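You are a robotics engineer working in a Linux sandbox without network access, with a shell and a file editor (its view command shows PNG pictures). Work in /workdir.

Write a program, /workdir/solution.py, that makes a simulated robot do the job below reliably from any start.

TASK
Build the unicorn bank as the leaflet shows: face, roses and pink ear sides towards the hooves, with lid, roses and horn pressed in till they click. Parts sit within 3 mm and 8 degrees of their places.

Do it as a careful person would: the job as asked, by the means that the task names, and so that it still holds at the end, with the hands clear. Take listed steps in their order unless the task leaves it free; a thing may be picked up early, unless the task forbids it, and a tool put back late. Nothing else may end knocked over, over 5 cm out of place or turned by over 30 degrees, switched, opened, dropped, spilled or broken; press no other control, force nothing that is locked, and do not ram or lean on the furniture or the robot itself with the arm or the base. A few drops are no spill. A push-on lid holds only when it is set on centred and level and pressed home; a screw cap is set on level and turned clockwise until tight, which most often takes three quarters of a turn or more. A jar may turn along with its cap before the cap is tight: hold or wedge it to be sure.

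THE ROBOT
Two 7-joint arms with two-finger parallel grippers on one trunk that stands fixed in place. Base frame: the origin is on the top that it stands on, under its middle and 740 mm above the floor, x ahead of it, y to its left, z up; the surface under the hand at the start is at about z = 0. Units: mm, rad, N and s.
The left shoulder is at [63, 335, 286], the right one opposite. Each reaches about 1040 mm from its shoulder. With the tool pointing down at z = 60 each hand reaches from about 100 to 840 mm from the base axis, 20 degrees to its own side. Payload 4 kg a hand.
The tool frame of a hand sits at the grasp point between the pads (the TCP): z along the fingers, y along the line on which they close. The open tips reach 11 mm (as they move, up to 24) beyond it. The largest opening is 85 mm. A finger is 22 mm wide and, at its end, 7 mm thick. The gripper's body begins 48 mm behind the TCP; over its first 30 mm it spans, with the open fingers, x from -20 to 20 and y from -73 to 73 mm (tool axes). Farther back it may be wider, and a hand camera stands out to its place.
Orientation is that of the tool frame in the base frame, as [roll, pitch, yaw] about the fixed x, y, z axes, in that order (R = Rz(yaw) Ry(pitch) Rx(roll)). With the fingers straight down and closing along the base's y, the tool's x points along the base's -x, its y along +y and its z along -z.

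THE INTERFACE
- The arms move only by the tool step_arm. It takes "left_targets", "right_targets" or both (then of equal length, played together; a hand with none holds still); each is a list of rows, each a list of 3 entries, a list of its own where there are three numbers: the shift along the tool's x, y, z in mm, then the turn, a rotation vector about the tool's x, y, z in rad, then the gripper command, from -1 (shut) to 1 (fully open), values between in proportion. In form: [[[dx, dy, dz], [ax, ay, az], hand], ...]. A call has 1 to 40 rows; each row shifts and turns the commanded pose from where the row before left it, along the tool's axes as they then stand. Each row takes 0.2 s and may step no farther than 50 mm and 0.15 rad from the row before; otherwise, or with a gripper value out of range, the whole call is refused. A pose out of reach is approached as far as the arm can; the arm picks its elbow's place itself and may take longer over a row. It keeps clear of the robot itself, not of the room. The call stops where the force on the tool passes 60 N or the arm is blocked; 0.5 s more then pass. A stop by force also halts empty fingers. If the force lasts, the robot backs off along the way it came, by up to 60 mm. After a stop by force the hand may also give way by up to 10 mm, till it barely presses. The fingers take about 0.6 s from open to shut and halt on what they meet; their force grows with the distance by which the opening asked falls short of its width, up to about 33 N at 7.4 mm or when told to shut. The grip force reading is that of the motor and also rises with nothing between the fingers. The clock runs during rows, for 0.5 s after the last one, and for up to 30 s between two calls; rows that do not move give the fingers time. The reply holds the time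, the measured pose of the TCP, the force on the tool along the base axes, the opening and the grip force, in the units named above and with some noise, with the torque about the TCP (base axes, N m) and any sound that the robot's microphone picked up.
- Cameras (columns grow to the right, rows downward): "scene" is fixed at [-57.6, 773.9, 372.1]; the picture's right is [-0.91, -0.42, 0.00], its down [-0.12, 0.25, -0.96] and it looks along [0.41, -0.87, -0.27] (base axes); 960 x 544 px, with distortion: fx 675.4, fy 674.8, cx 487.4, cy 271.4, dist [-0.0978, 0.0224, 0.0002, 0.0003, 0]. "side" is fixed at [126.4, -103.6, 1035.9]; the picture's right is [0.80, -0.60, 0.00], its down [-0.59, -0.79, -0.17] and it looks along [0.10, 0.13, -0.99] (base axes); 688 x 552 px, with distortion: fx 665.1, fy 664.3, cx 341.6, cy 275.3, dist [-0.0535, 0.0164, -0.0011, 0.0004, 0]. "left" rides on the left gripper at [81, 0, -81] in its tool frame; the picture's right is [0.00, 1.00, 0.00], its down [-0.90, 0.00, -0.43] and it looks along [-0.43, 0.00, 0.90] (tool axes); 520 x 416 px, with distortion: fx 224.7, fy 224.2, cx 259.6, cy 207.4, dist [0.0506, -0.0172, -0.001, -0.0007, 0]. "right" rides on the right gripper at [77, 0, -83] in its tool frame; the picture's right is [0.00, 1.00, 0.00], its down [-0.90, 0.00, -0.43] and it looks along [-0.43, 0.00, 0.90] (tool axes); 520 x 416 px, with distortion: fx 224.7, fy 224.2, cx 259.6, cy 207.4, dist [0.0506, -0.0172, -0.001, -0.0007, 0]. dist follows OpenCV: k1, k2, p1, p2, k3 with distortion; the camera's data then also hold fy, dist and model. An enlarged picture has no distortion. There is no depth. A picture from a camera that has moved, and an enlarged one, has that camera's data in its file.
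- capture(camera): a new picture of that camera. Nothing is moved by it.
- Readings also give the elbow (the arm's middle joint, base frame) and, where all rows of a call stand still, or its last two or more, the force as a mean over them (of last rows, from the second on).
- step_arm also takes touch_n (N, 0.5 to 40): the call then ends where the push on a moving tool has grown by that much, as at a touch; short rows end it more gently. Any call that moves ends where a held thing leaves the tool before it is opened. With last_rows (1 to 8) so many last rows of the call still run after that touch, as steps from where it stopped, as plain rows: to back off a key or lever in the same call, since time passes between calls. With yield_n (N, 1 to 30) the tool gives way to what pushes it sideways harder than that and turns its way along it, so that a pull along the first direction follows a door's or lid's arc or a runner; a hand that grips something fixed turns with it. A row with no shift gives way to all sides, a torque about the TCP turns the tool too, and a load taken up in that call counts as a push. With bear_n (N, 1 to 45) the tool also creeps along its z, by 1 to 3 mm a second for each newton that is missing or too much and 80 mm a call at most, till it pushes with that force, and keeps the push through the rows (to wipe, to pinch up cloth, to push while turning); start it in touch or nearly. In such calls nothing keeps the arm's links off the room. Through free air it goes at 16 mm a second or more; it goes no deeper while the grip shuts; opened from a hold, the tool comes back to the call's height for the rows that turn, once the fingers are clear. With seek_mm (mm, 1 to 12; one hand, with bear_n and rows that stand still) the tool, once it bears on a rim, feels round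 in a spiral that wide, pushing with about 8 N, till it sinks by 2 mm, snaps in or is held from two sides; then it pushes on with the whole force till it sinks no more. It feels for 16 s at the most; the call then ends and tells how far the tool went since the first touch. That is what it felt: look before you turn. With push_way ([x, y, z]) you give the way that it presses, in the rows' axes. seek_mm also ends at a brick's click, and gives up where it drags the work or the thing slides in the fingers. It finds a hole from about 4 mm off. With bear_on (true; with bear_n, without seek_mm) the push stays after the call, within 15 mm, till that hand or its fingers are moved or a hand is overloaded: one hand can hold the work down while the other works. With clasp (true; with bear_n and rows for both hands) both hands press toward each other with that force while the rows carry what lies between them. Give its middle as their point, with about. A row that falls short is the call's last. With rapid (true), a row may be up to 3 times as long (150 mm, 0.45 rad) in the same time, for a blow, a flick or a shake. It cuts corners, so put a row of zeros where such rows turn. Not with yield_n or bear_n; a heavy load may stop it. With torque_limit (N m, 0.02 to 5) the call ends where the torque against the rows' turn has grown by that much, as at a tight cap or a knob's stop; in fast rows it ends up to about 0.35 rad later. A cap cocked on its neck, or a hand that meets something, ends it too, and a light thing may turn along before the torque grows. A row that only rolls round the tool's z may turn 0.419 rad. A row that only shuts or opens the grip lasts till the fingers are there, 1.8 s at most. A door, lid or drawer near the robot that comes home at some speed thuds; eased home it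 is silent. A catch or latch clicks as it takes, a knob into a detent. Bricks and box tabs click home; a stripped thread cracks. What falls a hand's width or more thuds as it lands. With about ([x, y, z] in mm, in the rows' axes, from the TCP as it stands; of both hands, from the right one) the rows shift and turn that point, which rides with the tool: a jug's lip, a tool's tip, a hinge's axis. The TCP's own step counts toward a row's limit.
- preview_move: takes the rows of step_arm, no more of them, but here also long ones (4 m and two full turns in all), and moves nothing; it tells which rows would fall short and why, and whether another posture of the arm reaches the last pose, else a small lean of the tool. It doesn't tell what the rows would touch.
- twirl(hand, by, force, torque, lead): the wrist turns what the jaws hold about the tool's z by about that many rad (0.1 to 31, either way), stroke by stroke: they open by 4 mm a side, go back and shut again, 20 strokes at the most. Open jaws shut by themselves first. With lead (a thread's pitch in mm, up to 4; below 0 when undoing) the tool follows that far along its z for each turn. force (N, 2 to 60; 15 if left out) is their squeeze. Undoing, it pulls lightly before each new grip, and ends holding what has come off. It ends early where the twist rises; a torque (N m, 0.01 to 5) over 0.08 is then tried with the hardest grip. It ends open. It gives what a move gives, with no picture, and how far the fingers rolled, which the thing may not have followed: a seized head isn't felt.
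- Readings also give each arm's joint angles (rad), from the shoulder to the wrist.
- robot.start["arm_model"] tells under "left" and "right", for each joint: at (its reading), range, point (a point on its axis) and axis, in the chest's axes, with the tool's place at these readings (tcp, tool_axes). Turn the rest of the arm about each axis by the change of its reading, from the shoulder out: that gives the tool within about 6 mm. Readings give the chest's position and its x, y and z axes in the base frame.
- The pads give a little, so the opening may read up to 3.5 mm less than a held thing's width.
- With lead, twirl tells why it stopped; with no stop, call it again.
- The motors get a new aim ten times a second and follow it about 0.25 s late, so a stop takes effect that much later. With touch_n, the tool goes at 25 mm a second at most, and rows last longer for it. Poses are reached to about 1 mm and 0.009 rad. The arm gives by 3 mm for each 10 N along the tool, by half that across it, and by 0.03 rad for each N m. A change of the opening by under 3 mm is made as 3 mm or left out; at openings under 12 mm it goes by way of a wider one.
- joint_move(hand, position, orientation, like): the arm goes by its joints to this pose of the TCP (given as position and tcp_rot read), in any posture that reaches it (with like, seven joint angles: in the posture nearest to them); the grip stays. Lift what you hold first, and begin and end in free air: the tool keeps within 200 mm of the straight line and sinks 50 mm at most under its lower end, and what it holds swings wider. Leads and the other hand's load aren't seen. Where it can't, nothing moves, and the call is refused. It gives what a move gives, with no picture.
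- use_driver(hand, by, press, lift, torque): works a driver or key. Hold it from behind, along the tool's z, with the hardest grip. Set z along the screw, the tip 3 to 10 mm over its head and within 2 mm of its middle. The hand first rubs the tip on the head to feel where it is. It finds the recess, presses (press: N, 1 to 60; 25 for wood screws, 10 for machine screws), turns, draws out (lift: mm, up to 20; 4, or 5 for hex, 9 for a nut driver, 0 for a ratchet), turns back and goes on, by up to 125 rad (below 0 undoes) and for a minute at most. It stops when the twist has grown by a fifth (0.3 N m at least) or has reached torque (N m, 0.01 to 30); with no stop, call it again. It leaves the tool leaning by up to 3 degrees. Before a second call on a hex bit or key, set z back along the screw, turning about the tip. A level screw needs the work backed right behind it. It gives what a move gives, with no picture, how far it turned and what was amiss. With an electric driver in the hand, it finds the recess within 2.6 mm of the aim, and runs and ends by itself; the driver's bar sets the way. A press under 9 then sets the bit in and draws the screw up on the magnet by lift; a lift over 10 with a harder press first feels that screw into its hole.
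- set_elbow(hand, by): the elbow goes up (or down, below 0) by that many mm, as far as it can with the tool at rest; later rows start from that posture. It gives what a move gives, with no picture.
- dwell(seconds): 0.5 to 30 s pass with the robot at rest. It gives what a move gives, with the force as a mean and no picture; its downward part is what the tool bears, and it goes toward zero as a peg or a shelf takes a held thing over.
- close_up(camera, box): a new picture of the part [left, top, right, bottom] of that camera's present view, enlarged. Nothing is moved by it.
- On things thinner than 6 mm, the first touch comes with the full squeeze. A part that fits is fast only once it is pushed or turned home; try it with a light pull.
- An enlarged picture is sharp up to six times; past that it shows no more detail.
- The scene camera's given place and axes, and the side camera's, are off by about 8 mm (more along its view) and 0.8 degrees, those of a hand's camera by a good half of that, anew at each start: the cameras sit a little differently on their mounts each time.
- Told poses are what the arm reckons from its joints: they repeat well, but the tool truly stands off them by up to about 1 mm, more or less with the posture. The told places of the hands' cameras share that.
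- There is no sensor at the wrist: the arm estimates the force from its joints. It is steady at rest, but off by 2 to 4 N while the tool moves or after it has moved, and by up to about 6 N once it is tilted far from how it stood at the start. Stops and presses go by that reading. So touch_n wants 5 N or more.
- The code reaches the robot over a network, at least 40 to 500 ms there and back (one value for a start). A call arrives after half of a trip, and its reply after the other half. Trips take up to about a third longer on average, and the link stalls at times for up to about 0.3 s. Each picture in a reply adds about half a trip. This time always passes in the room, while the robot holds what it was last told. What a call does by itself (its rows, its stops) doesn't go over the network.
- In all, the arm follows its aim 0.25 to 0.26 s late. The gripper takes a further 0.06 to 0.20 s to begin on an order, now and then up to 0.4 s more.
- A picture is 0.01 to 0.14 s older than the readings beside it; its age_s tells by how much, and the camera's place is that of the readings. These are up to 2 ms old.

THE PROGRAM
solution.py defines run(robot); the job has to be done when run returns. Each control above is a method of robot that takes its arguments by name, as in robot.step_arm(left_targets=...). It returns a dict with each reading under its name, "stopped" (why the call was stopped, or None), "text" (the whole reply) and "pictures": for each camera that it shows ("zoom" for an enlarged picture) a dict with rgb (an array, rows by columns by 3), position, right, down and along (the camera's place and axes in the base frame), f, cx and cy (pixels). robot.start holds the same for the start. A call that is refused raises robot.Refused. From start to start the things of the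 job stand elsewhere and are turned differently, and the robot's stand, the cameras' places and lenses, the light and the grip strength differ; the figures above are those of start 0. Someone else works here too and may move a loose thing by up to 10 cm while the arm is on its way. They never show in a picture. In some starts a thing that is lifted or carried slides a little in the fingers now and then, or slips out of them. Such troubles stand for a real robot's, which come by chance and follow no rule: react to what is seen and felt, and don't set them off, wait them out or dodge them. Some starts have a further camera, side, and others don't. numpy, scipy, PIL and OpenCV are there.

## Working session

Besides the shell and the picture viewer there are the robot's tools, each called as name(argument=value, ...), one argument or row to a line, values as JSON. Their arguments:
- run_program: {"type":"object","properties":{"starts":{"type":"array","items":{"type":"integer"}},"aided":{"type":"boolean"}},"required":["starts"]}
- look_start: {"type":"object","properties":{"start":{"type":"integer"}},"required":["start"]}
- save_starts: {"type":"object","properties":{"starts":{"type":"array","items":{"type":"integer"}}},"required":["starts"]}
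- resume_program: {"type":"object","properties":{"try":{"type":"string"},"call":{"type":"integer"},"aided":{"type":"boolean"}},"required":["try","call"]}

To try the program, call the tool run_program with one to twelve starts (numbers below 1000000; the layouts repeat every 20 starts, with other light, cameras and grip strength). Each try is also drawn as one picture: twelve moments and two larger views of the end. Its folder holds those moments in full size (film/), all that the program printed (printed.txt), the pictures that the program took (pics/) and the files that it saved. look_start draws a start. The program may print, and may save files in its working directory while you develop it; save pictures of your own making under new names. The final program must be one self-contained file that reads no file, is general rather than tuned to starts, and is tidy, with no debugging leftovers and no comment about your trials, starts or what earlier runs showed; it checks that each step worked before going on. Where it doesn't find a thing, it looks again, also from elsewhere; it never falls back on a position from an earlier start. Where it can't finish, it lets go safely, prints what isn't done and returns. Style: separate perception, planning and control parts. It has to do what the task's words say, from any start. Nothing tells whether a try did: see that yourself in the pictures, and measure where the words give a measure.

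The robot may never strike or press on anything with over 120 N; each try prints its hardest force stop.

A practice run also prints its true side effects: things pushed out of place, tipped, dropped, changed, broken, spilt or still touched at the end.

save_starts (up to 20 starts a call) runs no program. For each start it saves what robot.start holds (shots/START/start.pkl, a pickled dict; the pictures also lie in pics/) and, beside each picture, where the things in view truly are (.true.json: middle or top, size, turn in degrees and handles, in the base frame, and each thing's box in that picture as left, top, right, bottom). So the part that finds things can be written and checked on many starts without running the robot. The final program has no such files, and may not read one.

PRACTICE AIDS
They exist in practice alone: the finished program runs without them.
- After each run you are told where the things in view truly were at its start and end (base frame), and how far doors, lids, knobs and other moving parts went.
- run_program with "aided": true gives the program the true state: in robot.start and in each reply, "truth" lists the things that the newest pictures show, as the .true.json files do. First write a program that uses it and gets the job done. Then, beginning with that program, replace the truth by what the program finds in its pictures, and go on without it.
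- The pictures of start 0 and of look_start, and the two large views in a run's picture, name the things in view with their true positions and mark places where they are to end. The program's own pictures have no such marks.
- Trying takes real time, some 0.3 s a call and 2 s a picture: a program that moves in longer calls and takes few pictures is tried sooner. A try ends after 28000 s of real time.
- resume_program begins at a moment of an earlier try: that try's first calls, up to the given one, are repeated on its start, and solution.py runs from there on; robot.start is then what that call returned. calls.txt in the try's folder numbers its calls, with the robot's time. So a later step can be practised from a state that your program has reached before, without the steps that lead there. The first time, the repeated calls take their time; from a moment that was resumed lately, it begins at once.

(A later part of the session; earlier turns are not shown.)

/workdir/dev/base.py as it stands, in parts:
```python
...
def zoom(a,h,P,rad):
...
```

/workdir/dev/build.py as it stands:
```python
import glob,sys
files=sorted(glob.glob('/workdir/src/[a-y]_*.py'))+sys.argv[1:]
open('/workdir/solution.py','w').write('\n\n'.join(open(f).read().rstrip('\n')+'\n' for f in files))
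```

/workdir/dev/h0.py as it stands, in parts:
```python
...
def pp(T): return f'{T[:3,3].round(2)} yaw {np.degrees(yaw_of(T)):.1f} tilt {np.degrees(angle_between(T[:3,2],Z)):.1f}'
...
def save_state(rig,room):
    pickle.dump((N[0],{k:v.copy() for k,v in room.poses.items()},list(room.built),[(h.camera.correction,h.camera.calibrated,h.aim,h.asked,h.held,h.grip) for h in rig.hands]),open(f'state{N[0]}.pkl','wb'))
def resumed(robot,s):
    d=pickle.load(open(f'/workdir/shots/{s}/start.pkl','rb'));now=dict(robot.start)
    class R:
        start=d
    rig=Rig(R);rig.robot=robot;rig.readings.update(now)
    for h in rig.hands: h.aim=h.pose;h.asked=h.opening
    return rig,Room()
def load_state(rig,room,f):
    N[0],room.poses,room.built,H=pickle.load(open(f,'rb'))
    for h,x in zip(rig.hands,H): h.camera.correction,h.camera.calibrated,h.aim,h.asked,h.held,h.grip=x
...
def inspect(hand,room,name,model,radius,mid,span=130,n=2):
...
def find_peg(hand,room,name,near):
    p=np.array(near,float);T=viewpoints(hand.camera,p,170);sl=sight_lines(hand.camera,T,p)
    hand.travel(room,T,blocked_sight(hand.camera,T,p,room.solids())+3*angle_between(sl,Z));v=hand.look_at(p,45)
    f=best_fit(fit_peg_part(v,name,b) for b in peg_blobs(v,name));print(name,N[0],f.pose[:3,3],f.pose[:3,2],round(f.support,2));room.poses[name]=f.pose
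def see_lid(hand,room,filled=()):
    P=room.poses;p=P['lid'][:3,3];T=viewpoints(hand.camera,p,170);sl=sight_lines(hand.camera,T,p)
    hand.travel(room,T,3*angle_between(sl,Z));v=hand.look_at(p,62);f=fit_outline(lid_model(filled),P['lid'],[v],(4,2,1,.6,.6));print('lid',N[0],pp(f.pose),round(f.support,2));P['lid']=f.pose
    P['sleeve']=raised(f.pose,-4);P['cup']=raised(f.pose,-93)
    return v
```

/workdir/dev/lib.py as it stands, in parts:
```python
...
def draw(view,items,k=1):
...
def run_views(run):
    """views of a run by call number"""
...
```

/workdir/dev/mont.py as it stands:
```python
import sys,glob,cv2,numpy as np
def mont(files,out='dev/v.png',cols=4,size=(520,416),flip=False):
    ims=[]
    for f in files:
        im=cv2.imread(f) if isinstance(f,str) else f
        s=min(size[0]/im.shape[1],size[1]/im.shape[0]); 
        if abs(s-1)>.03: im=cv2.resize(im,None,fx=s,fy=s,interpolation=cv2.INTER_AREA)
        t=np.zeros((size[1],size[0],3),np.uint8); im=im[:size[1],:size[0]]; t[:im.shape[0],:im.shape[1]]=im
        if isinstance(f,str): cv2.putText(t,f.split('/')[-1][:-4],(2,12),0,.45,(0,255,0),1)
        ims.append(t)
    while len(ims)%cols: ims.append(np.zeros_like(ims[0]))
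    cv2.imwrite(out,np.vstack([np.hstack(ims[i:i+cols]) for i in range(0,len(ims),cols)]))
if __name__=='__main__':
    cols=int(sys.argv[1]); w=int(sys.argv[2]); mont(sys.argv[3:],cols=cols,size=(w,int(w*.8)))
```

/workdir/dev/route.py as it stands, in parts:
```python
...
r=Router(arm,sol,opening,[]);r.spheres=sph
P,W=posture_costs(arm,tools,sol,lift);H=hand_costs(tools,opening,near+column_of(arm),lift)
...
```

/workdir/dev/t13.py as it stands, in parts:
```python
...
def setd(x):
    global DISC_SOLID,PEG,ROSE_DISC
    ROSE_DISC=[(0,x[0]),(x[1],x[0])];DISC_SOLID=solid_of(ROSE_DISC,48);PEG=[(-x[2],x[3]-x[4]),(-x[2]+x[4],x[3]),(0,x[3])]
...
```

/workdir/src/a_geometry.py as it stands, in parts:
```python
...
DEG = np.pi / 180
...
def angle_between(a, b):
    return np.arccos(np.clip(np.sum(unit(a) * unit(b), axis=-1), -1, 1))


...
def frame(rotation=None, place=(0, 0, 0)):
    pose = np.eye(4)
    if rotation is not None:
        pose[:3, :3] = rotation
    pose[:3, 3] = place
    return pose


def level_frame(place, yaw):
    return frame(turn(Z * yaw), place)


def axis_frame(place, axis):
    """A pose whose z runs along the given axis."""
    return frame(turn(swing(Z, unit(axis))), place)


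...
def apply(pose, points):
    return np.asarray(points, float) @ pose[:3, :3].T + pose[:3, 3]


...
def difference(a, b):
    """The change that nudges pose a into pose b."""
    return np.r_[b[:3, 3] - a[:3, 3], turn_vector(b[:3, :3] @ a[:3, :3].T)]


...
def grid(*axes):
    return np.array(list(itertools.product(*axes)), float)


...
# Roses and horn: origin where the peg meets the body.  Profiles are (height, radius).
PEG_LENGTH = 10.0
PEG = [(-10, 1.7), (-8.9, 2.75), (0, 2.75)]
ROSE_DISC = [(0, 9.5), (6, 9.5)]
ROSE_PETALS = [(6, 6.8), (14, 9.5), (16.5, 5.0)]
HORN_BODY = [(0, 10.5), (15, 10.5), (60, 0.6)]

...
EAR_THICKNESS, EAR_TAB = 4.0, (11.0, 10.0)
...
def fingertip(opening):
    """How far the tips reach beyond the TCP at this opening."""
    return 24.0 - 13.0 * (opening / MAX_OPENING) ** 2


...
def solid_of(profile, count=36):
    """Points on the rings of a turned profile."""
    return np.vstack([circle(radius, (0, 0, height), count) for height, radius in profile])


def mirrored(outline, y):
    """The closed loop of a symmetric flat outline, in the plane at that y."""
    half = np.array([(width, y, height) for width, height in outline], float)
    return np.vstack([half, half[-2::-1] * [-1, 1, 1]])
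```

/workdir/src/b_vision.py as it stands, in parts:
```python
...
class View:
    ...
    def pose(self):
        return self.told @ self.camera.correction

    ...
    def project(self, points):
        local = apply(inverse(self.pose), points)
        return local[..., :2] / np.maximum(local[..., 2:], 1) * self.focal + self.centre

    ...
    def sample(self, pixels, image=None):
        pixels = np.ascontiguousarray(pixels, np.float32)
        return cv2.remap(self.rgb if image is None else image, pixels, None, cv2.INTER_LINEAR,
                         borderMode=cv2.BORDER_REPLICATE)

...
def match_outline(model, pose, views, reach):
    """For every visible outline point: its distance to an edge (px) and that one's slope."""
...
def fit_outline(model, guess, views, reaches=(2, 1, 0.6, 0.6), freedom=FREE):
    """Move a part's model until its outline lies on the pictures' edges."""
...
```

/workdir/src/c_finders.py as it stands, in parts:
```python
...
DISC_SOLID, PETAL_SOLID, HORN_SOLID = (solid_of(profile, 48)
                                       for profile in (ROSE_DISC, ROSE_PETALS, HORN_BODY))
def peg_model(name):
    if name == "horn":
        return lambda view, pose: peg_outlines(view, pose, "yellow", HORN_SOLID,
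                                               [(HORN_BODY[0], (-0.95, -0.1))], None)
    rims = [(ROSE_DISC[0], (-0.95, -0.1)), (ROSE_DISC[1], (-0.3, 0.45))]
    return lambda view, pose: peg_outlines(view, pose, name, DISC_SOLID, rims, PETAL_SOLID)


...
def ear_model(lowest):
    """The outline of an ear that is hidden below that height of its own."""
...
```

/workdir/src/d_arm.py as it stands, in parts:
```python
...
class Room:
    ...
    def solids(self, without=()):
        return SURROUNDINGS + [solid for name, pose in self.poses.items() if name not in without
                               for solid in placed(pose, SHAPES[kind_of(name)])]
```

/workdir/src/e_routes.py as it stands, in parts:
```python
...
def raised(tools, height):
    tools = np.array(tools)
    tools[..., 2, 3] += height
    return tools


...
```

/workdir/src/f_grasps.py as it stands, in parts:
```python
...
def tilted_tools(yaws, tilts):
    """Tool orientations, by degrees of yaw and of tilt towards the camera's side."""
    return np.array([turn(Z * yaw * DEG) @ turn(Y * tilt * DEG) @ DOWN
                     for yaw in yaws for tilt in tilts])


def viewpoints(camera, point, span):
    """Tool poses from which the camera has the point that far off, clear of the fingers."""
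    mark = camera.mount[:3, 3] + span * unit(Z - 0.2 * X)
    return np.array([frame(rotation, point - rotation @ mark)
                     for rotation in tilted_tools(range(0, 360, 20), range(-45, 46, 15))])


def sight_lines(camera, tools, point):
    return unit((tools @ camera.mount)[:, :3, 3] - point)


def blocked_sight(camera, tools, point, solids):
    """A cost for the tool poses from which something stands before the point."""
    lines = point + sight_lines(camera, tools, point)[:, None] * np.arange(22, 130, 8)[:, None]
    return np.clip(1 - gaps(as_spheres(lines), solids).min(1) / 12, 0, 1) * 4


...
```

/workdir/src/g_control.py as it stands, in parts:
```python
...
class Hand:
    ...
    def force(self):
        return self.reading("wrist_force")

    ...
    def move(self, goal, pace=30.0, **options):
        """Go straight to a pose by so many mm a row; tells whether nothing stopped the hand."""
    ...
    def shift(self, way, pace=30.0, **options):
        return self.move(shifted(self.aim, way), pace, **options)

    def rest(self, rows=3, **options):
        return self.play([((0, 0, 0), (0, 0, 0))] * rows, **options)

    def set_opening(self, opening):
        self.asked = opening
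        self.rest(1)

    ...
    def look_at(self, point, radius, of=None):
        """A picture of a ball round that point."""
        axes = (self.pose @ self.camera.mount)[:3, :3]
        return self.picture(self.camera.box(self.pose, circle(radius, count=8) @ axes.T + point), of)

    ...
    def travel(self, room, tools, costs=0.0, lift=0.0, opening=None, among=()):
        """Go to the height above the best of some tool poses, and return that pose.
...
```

View /workdir/dev/v.png

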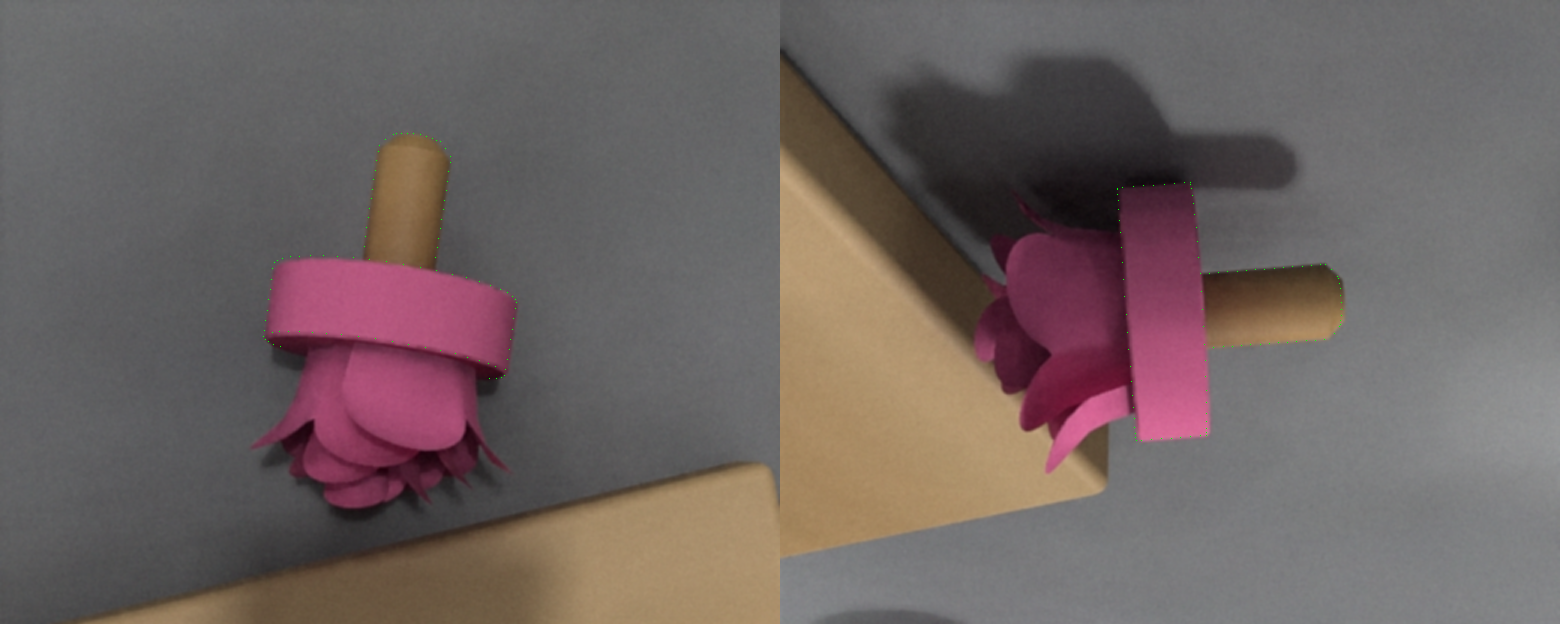

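```bash
cd /workdir; python3 - <<'EOF'
p='src/a_geometry.py';s=open(p).read()
s=s.replace("""PEG_LENGTH = 10.0
PEG = [(-10, 1.7), (-8.9, 2.75), (0, 2.75)]
ROSE_DISC = [(0, 9.5), (6, 9.5)]
ROSE_PETALS = [(6, 6.8), (14, 9.5), (16.5, 5.0)]""","""PEG_LENGTH = 10.8
PEG = [(-PEG_LENGTH, 1.9), (0.9 - PEG_LENGTH, 2.8), (0, 2.8)]
ROSE_DISC = [(0, 9.5), (5.5, 9.5)]
ROSE_PETALS = [(5.5, 6.8), (13.5, 9.5), (16, 5.0)]""")
open(p,'w').write(s)
EOF
cat dev/route.py; python3 dev/route.py runs/020_start17
cat > dev/x8.py <<'EOF'
def run(robot):
    rig,room=resumed(robot,17);load_state(rig,room,'/workdir/runs/019_start17/state107.pkl');hand=rig.hands[0];P=room.poses;N[0]=105;hand.aim=hand.pose
    P['lid']=level_frame((339.5,82.5,93),-87.6*DEG)
    hand.set_opening(85);see_lid(hand,room)
    hand.set_opening(0);T=np.array([frame(R,apply(P['lid'],(0,-6,fingertip(0)))) for R in tilted_tools(range(0,360,15),[0])])
    tool=hand.travel(room,T,0,50,0,['lid','sleeve','cup']);hand.move(raised(tool,4));hand.rest(3);print(hand.force)
    for i in range(12):
        hand.shift(-2*Z,1);r=hand.rest(3);print(N[0],hand.pose[2,3]-fingertip(0),hand.force,r.get('heard'))
        if hand.force[2]>28: break
    hand.shift(50*Z);hand.set_opening(85);see_lid(hand,room);save_state(rig,room)
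    find_peg(hand,room,'yellow',(323,-46,19));inspect(hand,room,'yellow',peg_model('yellow'),22,3,n=4)
    find_peg(hand,room,'horn',(382,-105,17));inspect(hand,room,'horn',peg_model('horn'),42,25,n=4)
    n='left ear';vs=[]
    for i in range(5):
        p=apply(P[n],15*Z);T=viewpoints(hand.camera,p,130);sl=sight_lines(hand.camera,T,p)
        c=blocked_sight(hand.camera,T,p,room.solids([n]))+2*np.abs(sl@Z)
        for v in vs: c=c+5*np.maximum(0,60*DEG-angle_between(sl,v.eye-p))
        hand.travel(room,T,c);vs.append(hand.look_at(p,32));print(N[0])
    save_state(rig,room)
EOF
python3 dev/build.py dev/h0.py dev/x8.py
```

```text
from lib import *
ad,sol,sph,(start,tools,costs,opening,lift),near=pickle.load(open(sys.argv[1]+'/route.pkl','rb'))
arm=Arm.__new__(Arm);arm.__dict__=ad;sol=[Solid(*s) for s in sol];near=[Solid(*s) for s in near]
r=Router(arm,sol,opening,[]);r.spheres=sph
P,W=posture_costs(arm,tools,sol,lift);H=hand_costs(tools,opening,near+column_of(arm),lift)
i=(W.min(1)+H+costs).argmin();print('start',start,r.clearance(start[None]),'\n',tools[i],W[i].min(),H[i])
for h in (0,lift):
    p,e,s=arm.postures(raised(tools[i:i+1],h));k=np.argsort(-s[0])[:3];print(p[0,k],s[0,k],e[0,k])
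    for so in sol:
        g=gaps(limb_spheres(arm,e[0,k],(raised(tools[i],h)[:3,3]-310*tools[i,:3,2])),[so]).min(-1)
        if g.min()<5: print('  limb',so.pose[:3,3],so.half,g)
for so in near:
    g=min(gaps(carried(tools[i:i+1],sp),[so]).min() for sp in (HAND_BODY,finger_points(opening)))
    if g<3: print('  hand',so.pose[:3,3],so.half,so.radius,g)
goal=arm.exact(P[i,W[i].argmin()],raised(tools[i],lift));print(goal,r.clearance(np.linspace(start,goal,12)),r.route(start,goal))
D=r.detours(start,goal);print(len(D),[(r.passable(start,d),r.passable(d,goal)) for d in D])
q=np.linspace(start,goal,12);T,e,w=arm.place(q);print(T[:,:3,3].round().T,w.round().T)
for so in sol:
    g=min(gaps(carried(T,sph),[so]).min(),gaps(limb_spheres(arm,e,w),[so]).min())
    if g<3: print('  hit',so.pose[:3,3],so.half,so.radius,g)
start [ 1.316  0.949 -0.319  1.534  0.595  1.489  0.183] [5.167] 
 [[ -0.65    0.463  -0.602 221.626]
 [  0.34    0.886   0.315 -22.305]
 [  0.679  -0.     -0.734  26.214]
 [  0.      0.      0.      1.   ]] 0.800823241398519 inf
[[ 0.497  1.234 -0.845  1.365  0.354  1.44   2.302]
 [ 0.611  1.142 -0.581  1.365  0.142  1.393  2.486]
 [ 0.414  1.349 -1.089  1.365  0.552  1.522  2.132]] [0.602 0.569 0.52 ] [[404.892 143.804 424.882]
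 [369.288 113.534 460.651]
 [431.547 167.886 378.268]]
[[ 0.594  1.042 -0.617  1.366  0.108  1.487  2.46 ]
 [ 0.479  1.138 -0.891  1.366  0.303  1.525  2.276]
 [-2.548 -1.042  2.525  1.366  0.108  1.487  2.46 ]] [0.555 0.517 0.507] [[356.86  129.629 497.989]
 [394.788 156.965 462.18 ]
 [356.86  129.629 497.989]]
  hand [   0.    0. -100.] [2000. 2000.  100.] 0.0 2.6551971435546875
  hand [ 314.  -100.     4.5] [100.  100.    4.5] 0.0 -2.3607683181762695
[ 1.083  0.962  0.317  1.395  2.671 -1.579 -0.131] [  5.167 -21.091 -24.92  -13.168  -2.544   6.061   6.753  -0.496  -9.834 -12.99   -3.419  29.214] [array([ 1.086,  0.725, -0.381,  1.358,  0.978,  0.78 ,  0.55 ]), array([ 0.983,  0.852, -0.344,  1.308,  1.022,  0.645,  0.604]), array([ 1.033,  0.907, -0.013,  1.352,  1.847, -0.467,  0.237]), array([ 1.058,  0.934,  0.152,  1.373,  2.259, -1.023,  0.053]), array([ 1.083,  0.962,  0.317,  1.395,  2.671, -1.579, -0.131])]
20 [(np.True_, np.False_), (np.True_, np.False_), (np.True_, np.False_), (np.False_, np.False_), (np.False_, np.False_), (np.True_, np.False_), (np.False_, np.True_), (np.False_, np.False_), (np.False_, np.False_), (np.False_, np.True_), (np.False_, np.True_), (np.False_, np.True_), (np.False_, np.True_), (np.False_, np.True_), (np.False_, np.True_), (np.False_, np.True_), (np.True_, np.False_), (np.True_, np.False_), (np.True_, np.False_), (np.True_, np.False_)]
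[[ 205.  268.  319.  348.  352.  334.  302.  266.  236.  218.  214.  222.]
 [ -11.  -94. -181. -263. -328. -369. -380. -357. -302. -220. -123.  -22.]
 [  79.   43.   31.   37.   49.   58.   59.   51.   40.   36.   49.   86.]] [[  96.  126.  155.  185.  215.  244.  273.  302.  329.  357.  383.  408.]
 [-201. -202. -201. -198. -194. -188. -180. -171. -160. -148. -135. -120.]
 [ 298.  295.  293.  292.  292.  292.  293.  296.  299.  303.  308.  313.]]
  hit [   0.    0. -100.] [2000. 2000.  100.] 0.0 -15.919967651367188
  hit [ 314.  -100.     4.5] [100.  100.    4.5] 0.0 -24.919965744018555
  hit [266.201 -79.018  10.5  ] [59.  14.  10.5] 0.0 -21.091218948364258
  hit [ 346.39  -164.428   10.5  ] [14.  14.  10.5] 0.0 -10.625673294067383
```

resume_program(
  try="019_start17",
  call=105,
)

```text
start 17: the program ran to its end; ended at 315 s after 73 calls; force stops 0; side effects: none; picture: runs/021_start17/film.png
truly, at the start (base frame, mm): bank cup middle [331.0, 85.0, 45.0], turned -88.0 degrees; face sleeve middle [373.0, 451.0, 49.0], turned -26.0 degrees; foam ear middle [361.0, -50.0, 35.0], turned -97.0 degrees; foam ear middle [354.0, -105.0, 35.0], turned -97.0 degrees; maned bank lid middle [236.0, 336.0, 28.0], turned -158.0 degrees; peg rose middle [179.0, 213.0, 10.0], turned -10.0 degrees; peg rose middle [206.0, -14.0, 10.0], turned 62.0 degrees; peg rose middle [323.0, -46.0, 19.0], turned -52.0 degrees; peg horn middle [382.0, -105.0, 17.0], turned 130.0 degrees; bank first parts board middle [314.0, 339.0, 5.0], turned -87.0 degrees; bank second parts board middle [314.0, -100.0, 11.0], turned -97.0 degrees; leaflet middle [575.0, 89.0, 133.0], turned -90.0 degrees
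truly, at the end (base frame, mm): bank cup middle [332.0, 80.0, 45.0], turned -88.0 degrees; face sleeve middle [340.0, 80.0, 47.0], turned -88.0 degrees; foam ear middle [361.0, -50.0, 35.0], turned -97.0 degrees; foam ear middle [354.0, -105.0, 35.0], turned -97.0 degrees; maned bank lid middle [340.0, 80.0, 100.0], turned -88.0 degrees; peg rose middle [179.0, 213.0, 10.0], turned -10.0 degrees; peg rose middle [206.0, -14.0, 10.0], turned 62.0 degrees; peg rose middle [323.0, -46.0, 19.0], turned -52.0 degrees; peg horn middle [382.0, -105.0, 17.0], turned 130.0 degrees; bank second parts board middle [314.0, -100.0, 11.0], turned -97.0 degrees; leaflet middle [575.0, 89.0, 133.0], turned -90.0 degrees; bank first parts board middle [313.0, 339.0, 5.0], turned -87.0 degrees
lid 109 [339.04  80.46  94.76] yaw -87.9 tilt 0.1 0.97
[ 1.1 -1.3  1.5]
115 96.4 [ 1.3 -1.3  0.6] None
117 94.1 [ 1.1 -0.8  1.1] None
119 94.0 [ 0.6 -0.1  6. ] None
121 94.0 [ 0.1  0.6 10.8] None
123 93.9 [-0.3  0.2 15.1] None
125 93.9 [-0.9  1.  20. ] None
127 94.0 [-1.4  1.8 24.7] None
129 94.0 [-0.3  1.8 28.8] None
lid 133 [340.08  79.26  94.34] yaw -88.0 tilt 0.2 1.0
yellow 136 [324.8   -45.875   8.721] [-0.789 -0.611  0.065] 0.65
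yellow 139 [324.743 -45.216  18.633] [-0.782 -0.619  0.071] 0.78
yellow 142 [324.856 -45.105  18.962] [-0.791 -0.602  0.106] 0.66
yellow 145 [324.758 -45.208  18.76 ] [-0.783 -0.618  0.07 ] 0.67
yellow 148 [324.771 -45.274  18.855] [-0.781 -0.619  0.081] 0.71
horn 151 [ 396.877 -123.861   17.561] [-0.63   0.751 -0.198] 0.67
horn 153 [ 397.823 -123.895   21.101] [-0.632  0.746 -0.208] 0.74
horn 157 [ 397.389 -123.652   22.494] [-0.633  0.746 -0.206] 0.53
horn 160 [ 397.124 -124.019   22.109] [-0.628  0.752 -0.2  ] 0.41
horn 163 [ 397.209 -123.868   22.057] [-0.631  0.75  -0.199] 0.47
166
169
172
175
178
```

```bash
cd /workdir; ls runs/021_start17/film runs/021_start17/pics | tr '\n' ' '; python3 - <<'EOF'
import sys,glob;sys.path.insert(0,'dev')
from mont import mont
f=sorted(glob.glob('runs/021_start17/pics/*zoom.png'))
mont(f[2:3]+f[-10:]+f[4:5],cols=4,size=(480,384))
EOF
```

```text
runs/021_start17/film: 00_177s.png 01_188s.png 02_198s.png 03_209s.png 04_225s.png 05_238s.png 06_238s.png 07_251s.png 08_268s.png 09_285s.png 10_300s.png 11_315s.png  runs/021_start17/pics: 131_zoom.json 131_zoom.png 135_zoom.json 135_zoom.png 162_zoom.json 162_zoom.png 165_zoom.json 165_zoom.png 169_zoom.json 169_zoom.png 172_zoom.json 172_zoom.png 176_zoom.json 176_zoom.png 179_zoom.json 179_zoom.png 183_zoom.json 183_zoom.png 185_zoom.json 185_zoom.png 190_zoom.json 190_zoom.png 193_zoom.json 193_zoom.png 197_zoom.json 197_zoom.png 200_zoom.json 200_zoom.png 203_zoom.json 203_zoom.png 207_zoom.json 207_zoom.png 210_zoom.json 210_zoom.png 213_zoom.json 213_zoom.png 
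```

View /workdir/dev/v.png

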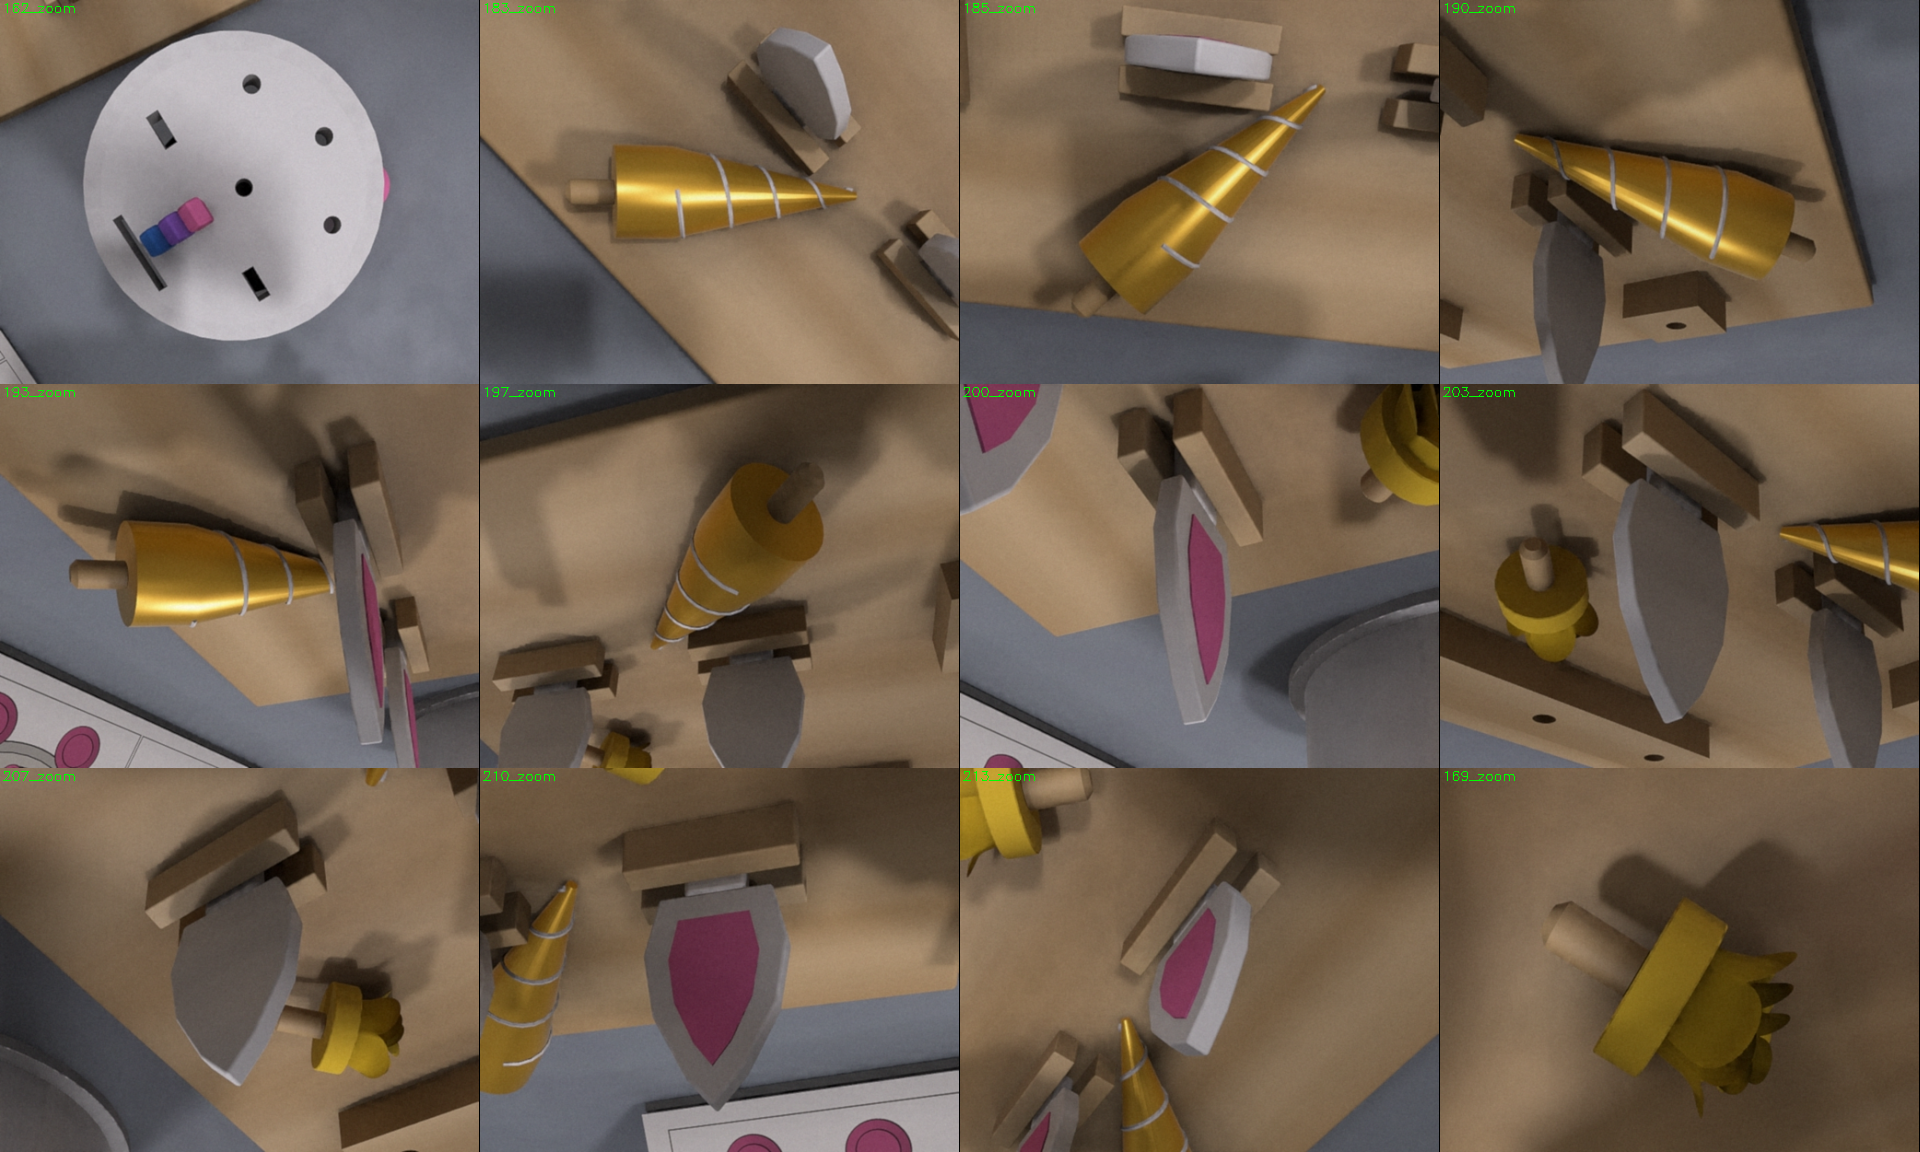

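```bash
cd /workdir; cat > dev/t14.py <<'EOF'
exec(open('/workdir/dev/lib.py').read())
V=run_views('runs/021_start17')
from scipy.optimize import minimize
def opt(setd,model,T,vs,x0,dx,n=300):
    def cost(x):
        setd(x);m=model();f=fit_outline(m,T,vs,(1,.8,.6,.6))
        mi,sl,sc,c=match_outline(m,f.pose,vs,.8);return np.mean(np.minimum((mi/sc)**2,.4**2))**.5,f
    x0=np.array(x0,float)
    r=minimize(lambda x:cost(x)[0],x0,method='Nelder-Mead',options=dict(initial_simplex=np.vstack([x0,x0+np.diag(dx)]),maxfev=n))
    c,f=cost(r.x);print(r.x,c,f.support,f.pose[:3,3],f.pose[:3,2]);m=model()
    for v in vs:
        g=fit_outline(m,f.pose,[v],(1,.6,.6,.6));print(difference(f.pose,g.pose),g.support)
    return [draw(v,[(m,f.pose)],1.2) for v in vs]
def rose(x):
    global DISC_SOLID,PEG,ROSE_DISC
    ROSE_DISC=[(0,x[0]),(x[1],x[0])];DISC_SOLID=solid_of(ROSE_DISC,48);PEG=[(-x[2],x[3]-x[4]),(-x[2]+x[4],x[3]),(0,x[3])]
def horn(x):
    global HORN_SOLID,PEG,HORN_BODY
    HORN_BODY=[(0,x[0]),(x[1],x[0]),(x[5],x[6])];HORN_SOLID=solid_of(HORN_BODY,48);PEG=[(-x[2],x[3]-x[4]),(-x[2]+x[4],x[3]),(0,x[3])]
if __name__=='__main__':
    a=opt(rose,lambda:peg_model('yellow'),axis_frame((324.771,-45.274,18.855),(-0.781,-0.619,0.081)),[V[k] for k in(139,142,145,148)],[9.5,5.5,10.8,2.8,.9],[.2,.3,.3,.1,.2],150)
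    b=opt(horn,lambda:peg_model('horn'),axis_frame((397.2,-123.87,22.06),(-0.631,0.75,-0.199)),[V[k] for k in(153,157,160,163)],[10.5,15,10.8,2.8,.9,60,.6],[.3,1,.3,.1,.2,1,.3],250)
    mont(a[:2]+b,cols=3,size=(624,499))
EOF
python3 dev/t14.py
```

```text
[ 9.47   5.53  10.959  2.818  0.935] 0.18761396611854098 0.7484848484848485 [324.754 -45.285  18.879] [-0.78  -0.62   0.088]
[ 0.053  0.045  0.049 -0.037 -0.045  0.005] 0.87
[ 0.166  0.285  0.086 -0.07  -0.038 -0.01 ] 0.7578947368421053
[ 0.608  0.726 -0.456 -0.042 -0.105  0.037] 0.9722222222222222
[ 0.18   0.108  0.291 -0.01  -0.014  0.001] 0.8478260869565217
[10.51  12.469 10.924  2.855  1.091 60.765  0.611] 0.2147485748258473 0.5530516431924882 [ 397.203 -123.823   22.096] [-0.63   0.751 -0.198]
[ 0.181  0.146  0.053 -0.073  0.079 -0.017] 0.7906976744186046
[ 0.385  0.847  0.681 -0.038  0.047 -0.014] 0.64
[-0.286 -0.261 -0.003 -0.041  0.041 -0.001] 0.6137184115523465
[ 0.129 -0.004  0.209 -0.145  0.165 -0.042] 0.7949640287769785
```

View /workdir/dev/v.png

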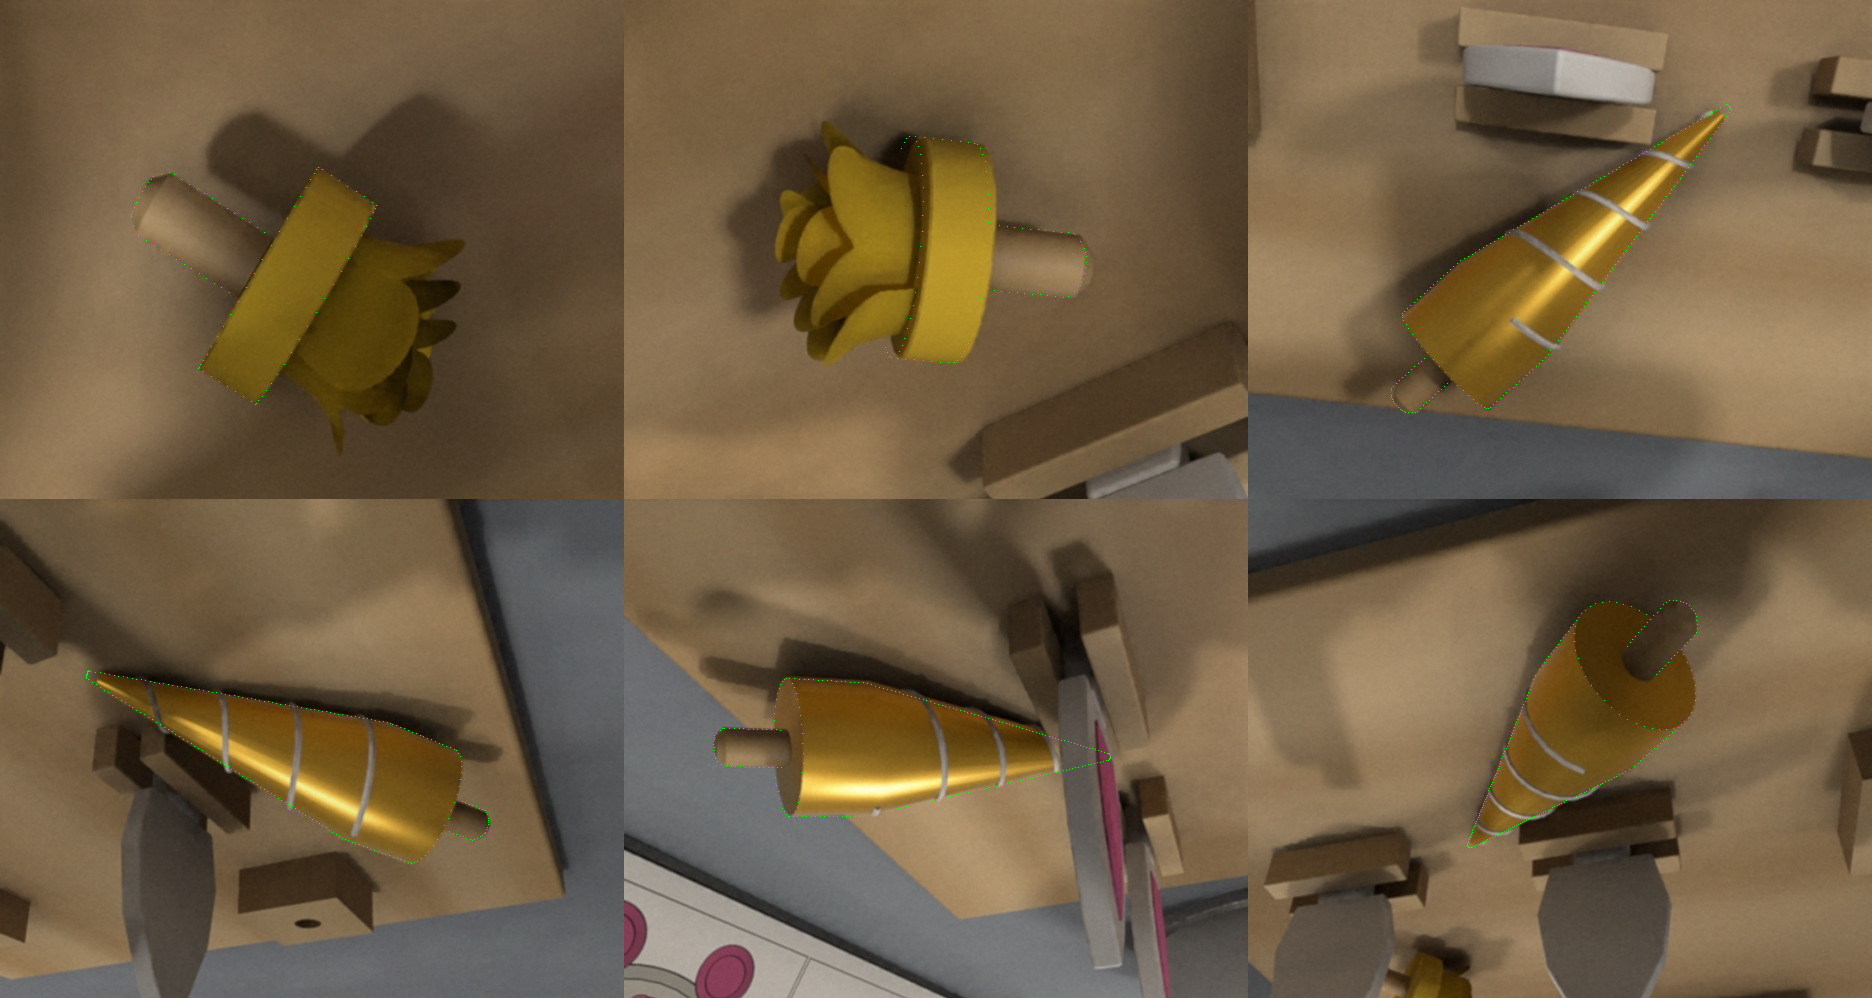

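```bash
cd /workdir; python3 - <<'EOF'
p='src/a_geometry.py';s=open(p).read()
s=s.replace("PEG_LENGTH = 10.8\nPEG = [(-PEG_LENGTH, 1.9), (0.9 - PEG_LENGTH, 2.8), (0, 2.8)]","PEG_LENGTH = 11.0\nPEG = [(-11, 1.85), (-10, 2.8), (0, 2.8)]")
s=s.replace("HORN_BODY = [(0, 10.5), (15, 10.5), (60, 0.6)]","HORN_BODY = [(0, 10.5), (12.5, 10.5), (59.5, 0.8)]")
open(p,'w').write(s)
EOF
cat > dev/t15.py <<'EOF'
exec(open('/workdir/dev/t14.py').read().split('if __name__')[0])
vs=[V[k] for k in(166,169,172,175,178)]
T=level_frame((361,-50,19),-97*DEG)
def ear(x):
    global EAR_OUTLINE,EAR_THICKNESS,EAR_SOLID,EAR_PINK
    EAR_OUTLINE=[(x[0],0),(x[1],x[2]),(x[3],x[4]),(0,x[5])];EAR_THICKNESS=x[6]
    EAR_SOLID = np.vstack([mirrored(EAR_OUTLINE, side * EAR_THICKNESS / 2) for side in (-1, 1)])
    EAR_PINK=[(x[7],x[8]),(x[9],x[10]),(x[11],x[12]),(0,x[13])]
x=[10.5,12.5,13,9,28,41,5.5,6.6,4.6,8,13,5.5,25,34];ear(x)
f=fit_outline(ear_model(-.5),T,vs,(4,3,2,1,1));print(pp(f.pose),f.support)
mont([draw(v,[(ear_model(-3),f.pose)],1.2) for v in vs],cols=3,size=(624,499))
# rectified front face
v=vs[3];g=grid(np.arange(45,-8,-.05),np.arange(-16,16,.05));P=np.c_[g[:,1],np.full(len(g),-2.75),g[:,0]].reshape(1060,640,3)
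a=v.sample(v.project(apply(f.pose,P)));v=vs[1];P[...,1]=2.75;b=v.sample(v.project(apply(f.pose,P)))
im=np.clip(np.hstack([a,b])[...,::-1]*1.5,0,255).astype(np.uint8).copy()
im[::100]=(0,255,0);im[:,20:640:100]=(0,255,0);im[:,660::100]=(0,255,0);cv2.imwrite('dev/v2.png',im)
EOF
python3 dev/t15.py
```

```text
[361.78 -51.17  19.76] yaw -96.7 tilt 1.1 0.28060522696011003
```

View /workdir/dev/v2.png

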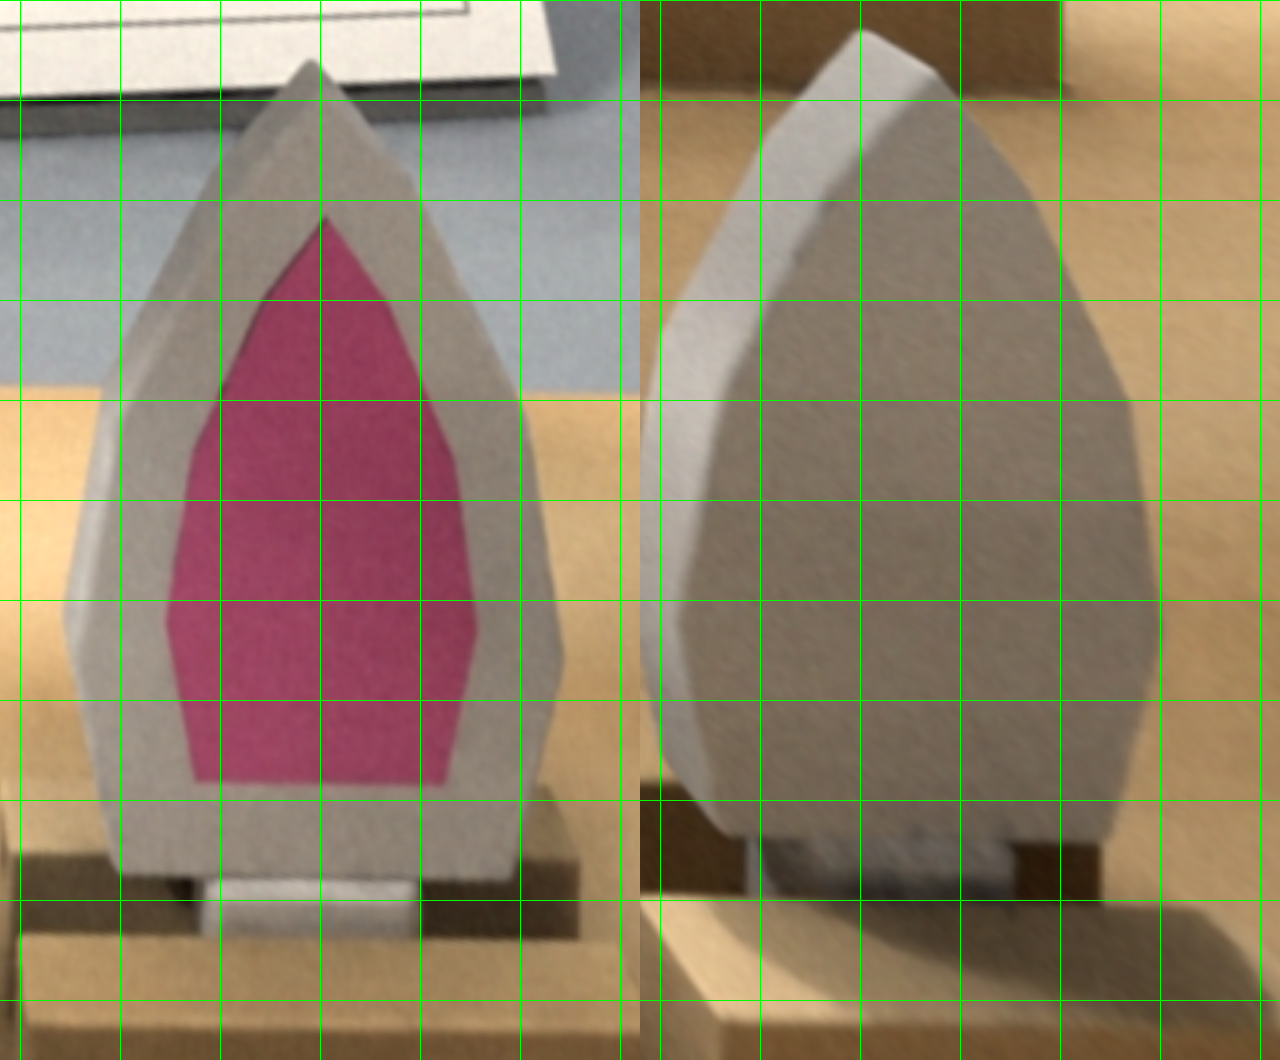

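```bash
cd /workdir; cat > dev/t15.py <<'EOF'
exec(open('/workdir/dev/t14.py').read().split('if __name__')[0])
vs=[V[k] for k in(166,169,172,175,178)]
T=level_frame((361.5,-51,21),-97*DEG)
def ear(x):
    global EAR_OUTLINE,EAR_THICKNESS,EAR_SOLID,EAR_PINK
    EAR_OUTLINE=[(x[0],0),(x[1],x[2]),(x[3],x[4]),(x[5],x[6]),(0,x[7])];EAR_THICKNESS=x[8]
    EAR_SOLID = np.vstack([mirrored(EAR_OUTLINE, side * EAR_THICKNESS / 2) for side in (-1, 1)])
    EAR_PINK=[(w*x[9],x[10]+h*x[11]) for w,h in EAR_OUTLINE]
x=[9.8,12.1,11.3,10.1,22.8,5.1,33.3,38,4.5,.635,4.7,.74];ear(x)
f=fit_outline(ear_model(-.5),T,vs,(3,2,1,1));print(pp(f.pose),f.support);T=f.pose
a=opt(ear,lambda:ear_model(-.1),T,vs,x,[.2,.2,.5,.2,.5,.2,.5,.5,.5,.01,.3,.01],400)
mont(a,cols=3,size=(624,499))
f=fit_outline(ear_model(-.1),T,vs,(1,1,.6));print(pp(f.pose))
ims=[]
for v in vs:
    c=v.project(f.pose[:3,3]-2*Z).astype(int);im=np.clip(v.rgb[...,::-1]*1.4,0,255).astype(np.uint8);im=cv2.getRectSubPix(im,(200,160),tuple(map(float,c)));ims.append(cv2.resize(im,None,fx=3,fy=3,interpolation=cv2.INTER_CUBIC))
mont(ims,'dev/v2.png',3,(600,480))
EOF
python3 dev/t15.py
```

```text
[360.98 -50.66  20.89] yaw -97.2 tilt 0.5 0.5207373271889401
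[10.081 12.32  10.698 10.149 22.595  5.017 32.998 38.902  4.016  0.633  4.706  0.729] 0.20728733177489522 0.6681681681681682 [360.614 -50.781  21.194] [0.009 0.001 1.   ]
[ 0.258  0.349 -1.45  -0.063  0.019  0.002] 0.7884615384615384
[ 0.562  0.318 -0.048  0.011 -0.019 -0.008] 0.967391304347826
[ 0.271 -0.181 -0.556 -0.02  -0.02   0.017] 0.8494623655913979
[-0.557  0.385  0.514  0.001 -0.017  0.012] 0.8711656441717791
[-0.07   0.208  0.774 -0.003 -0.004  0.005] 0.7515527950310559
[360.62 -50.79  21.18] yaw -96.9 tilt 0.5
```

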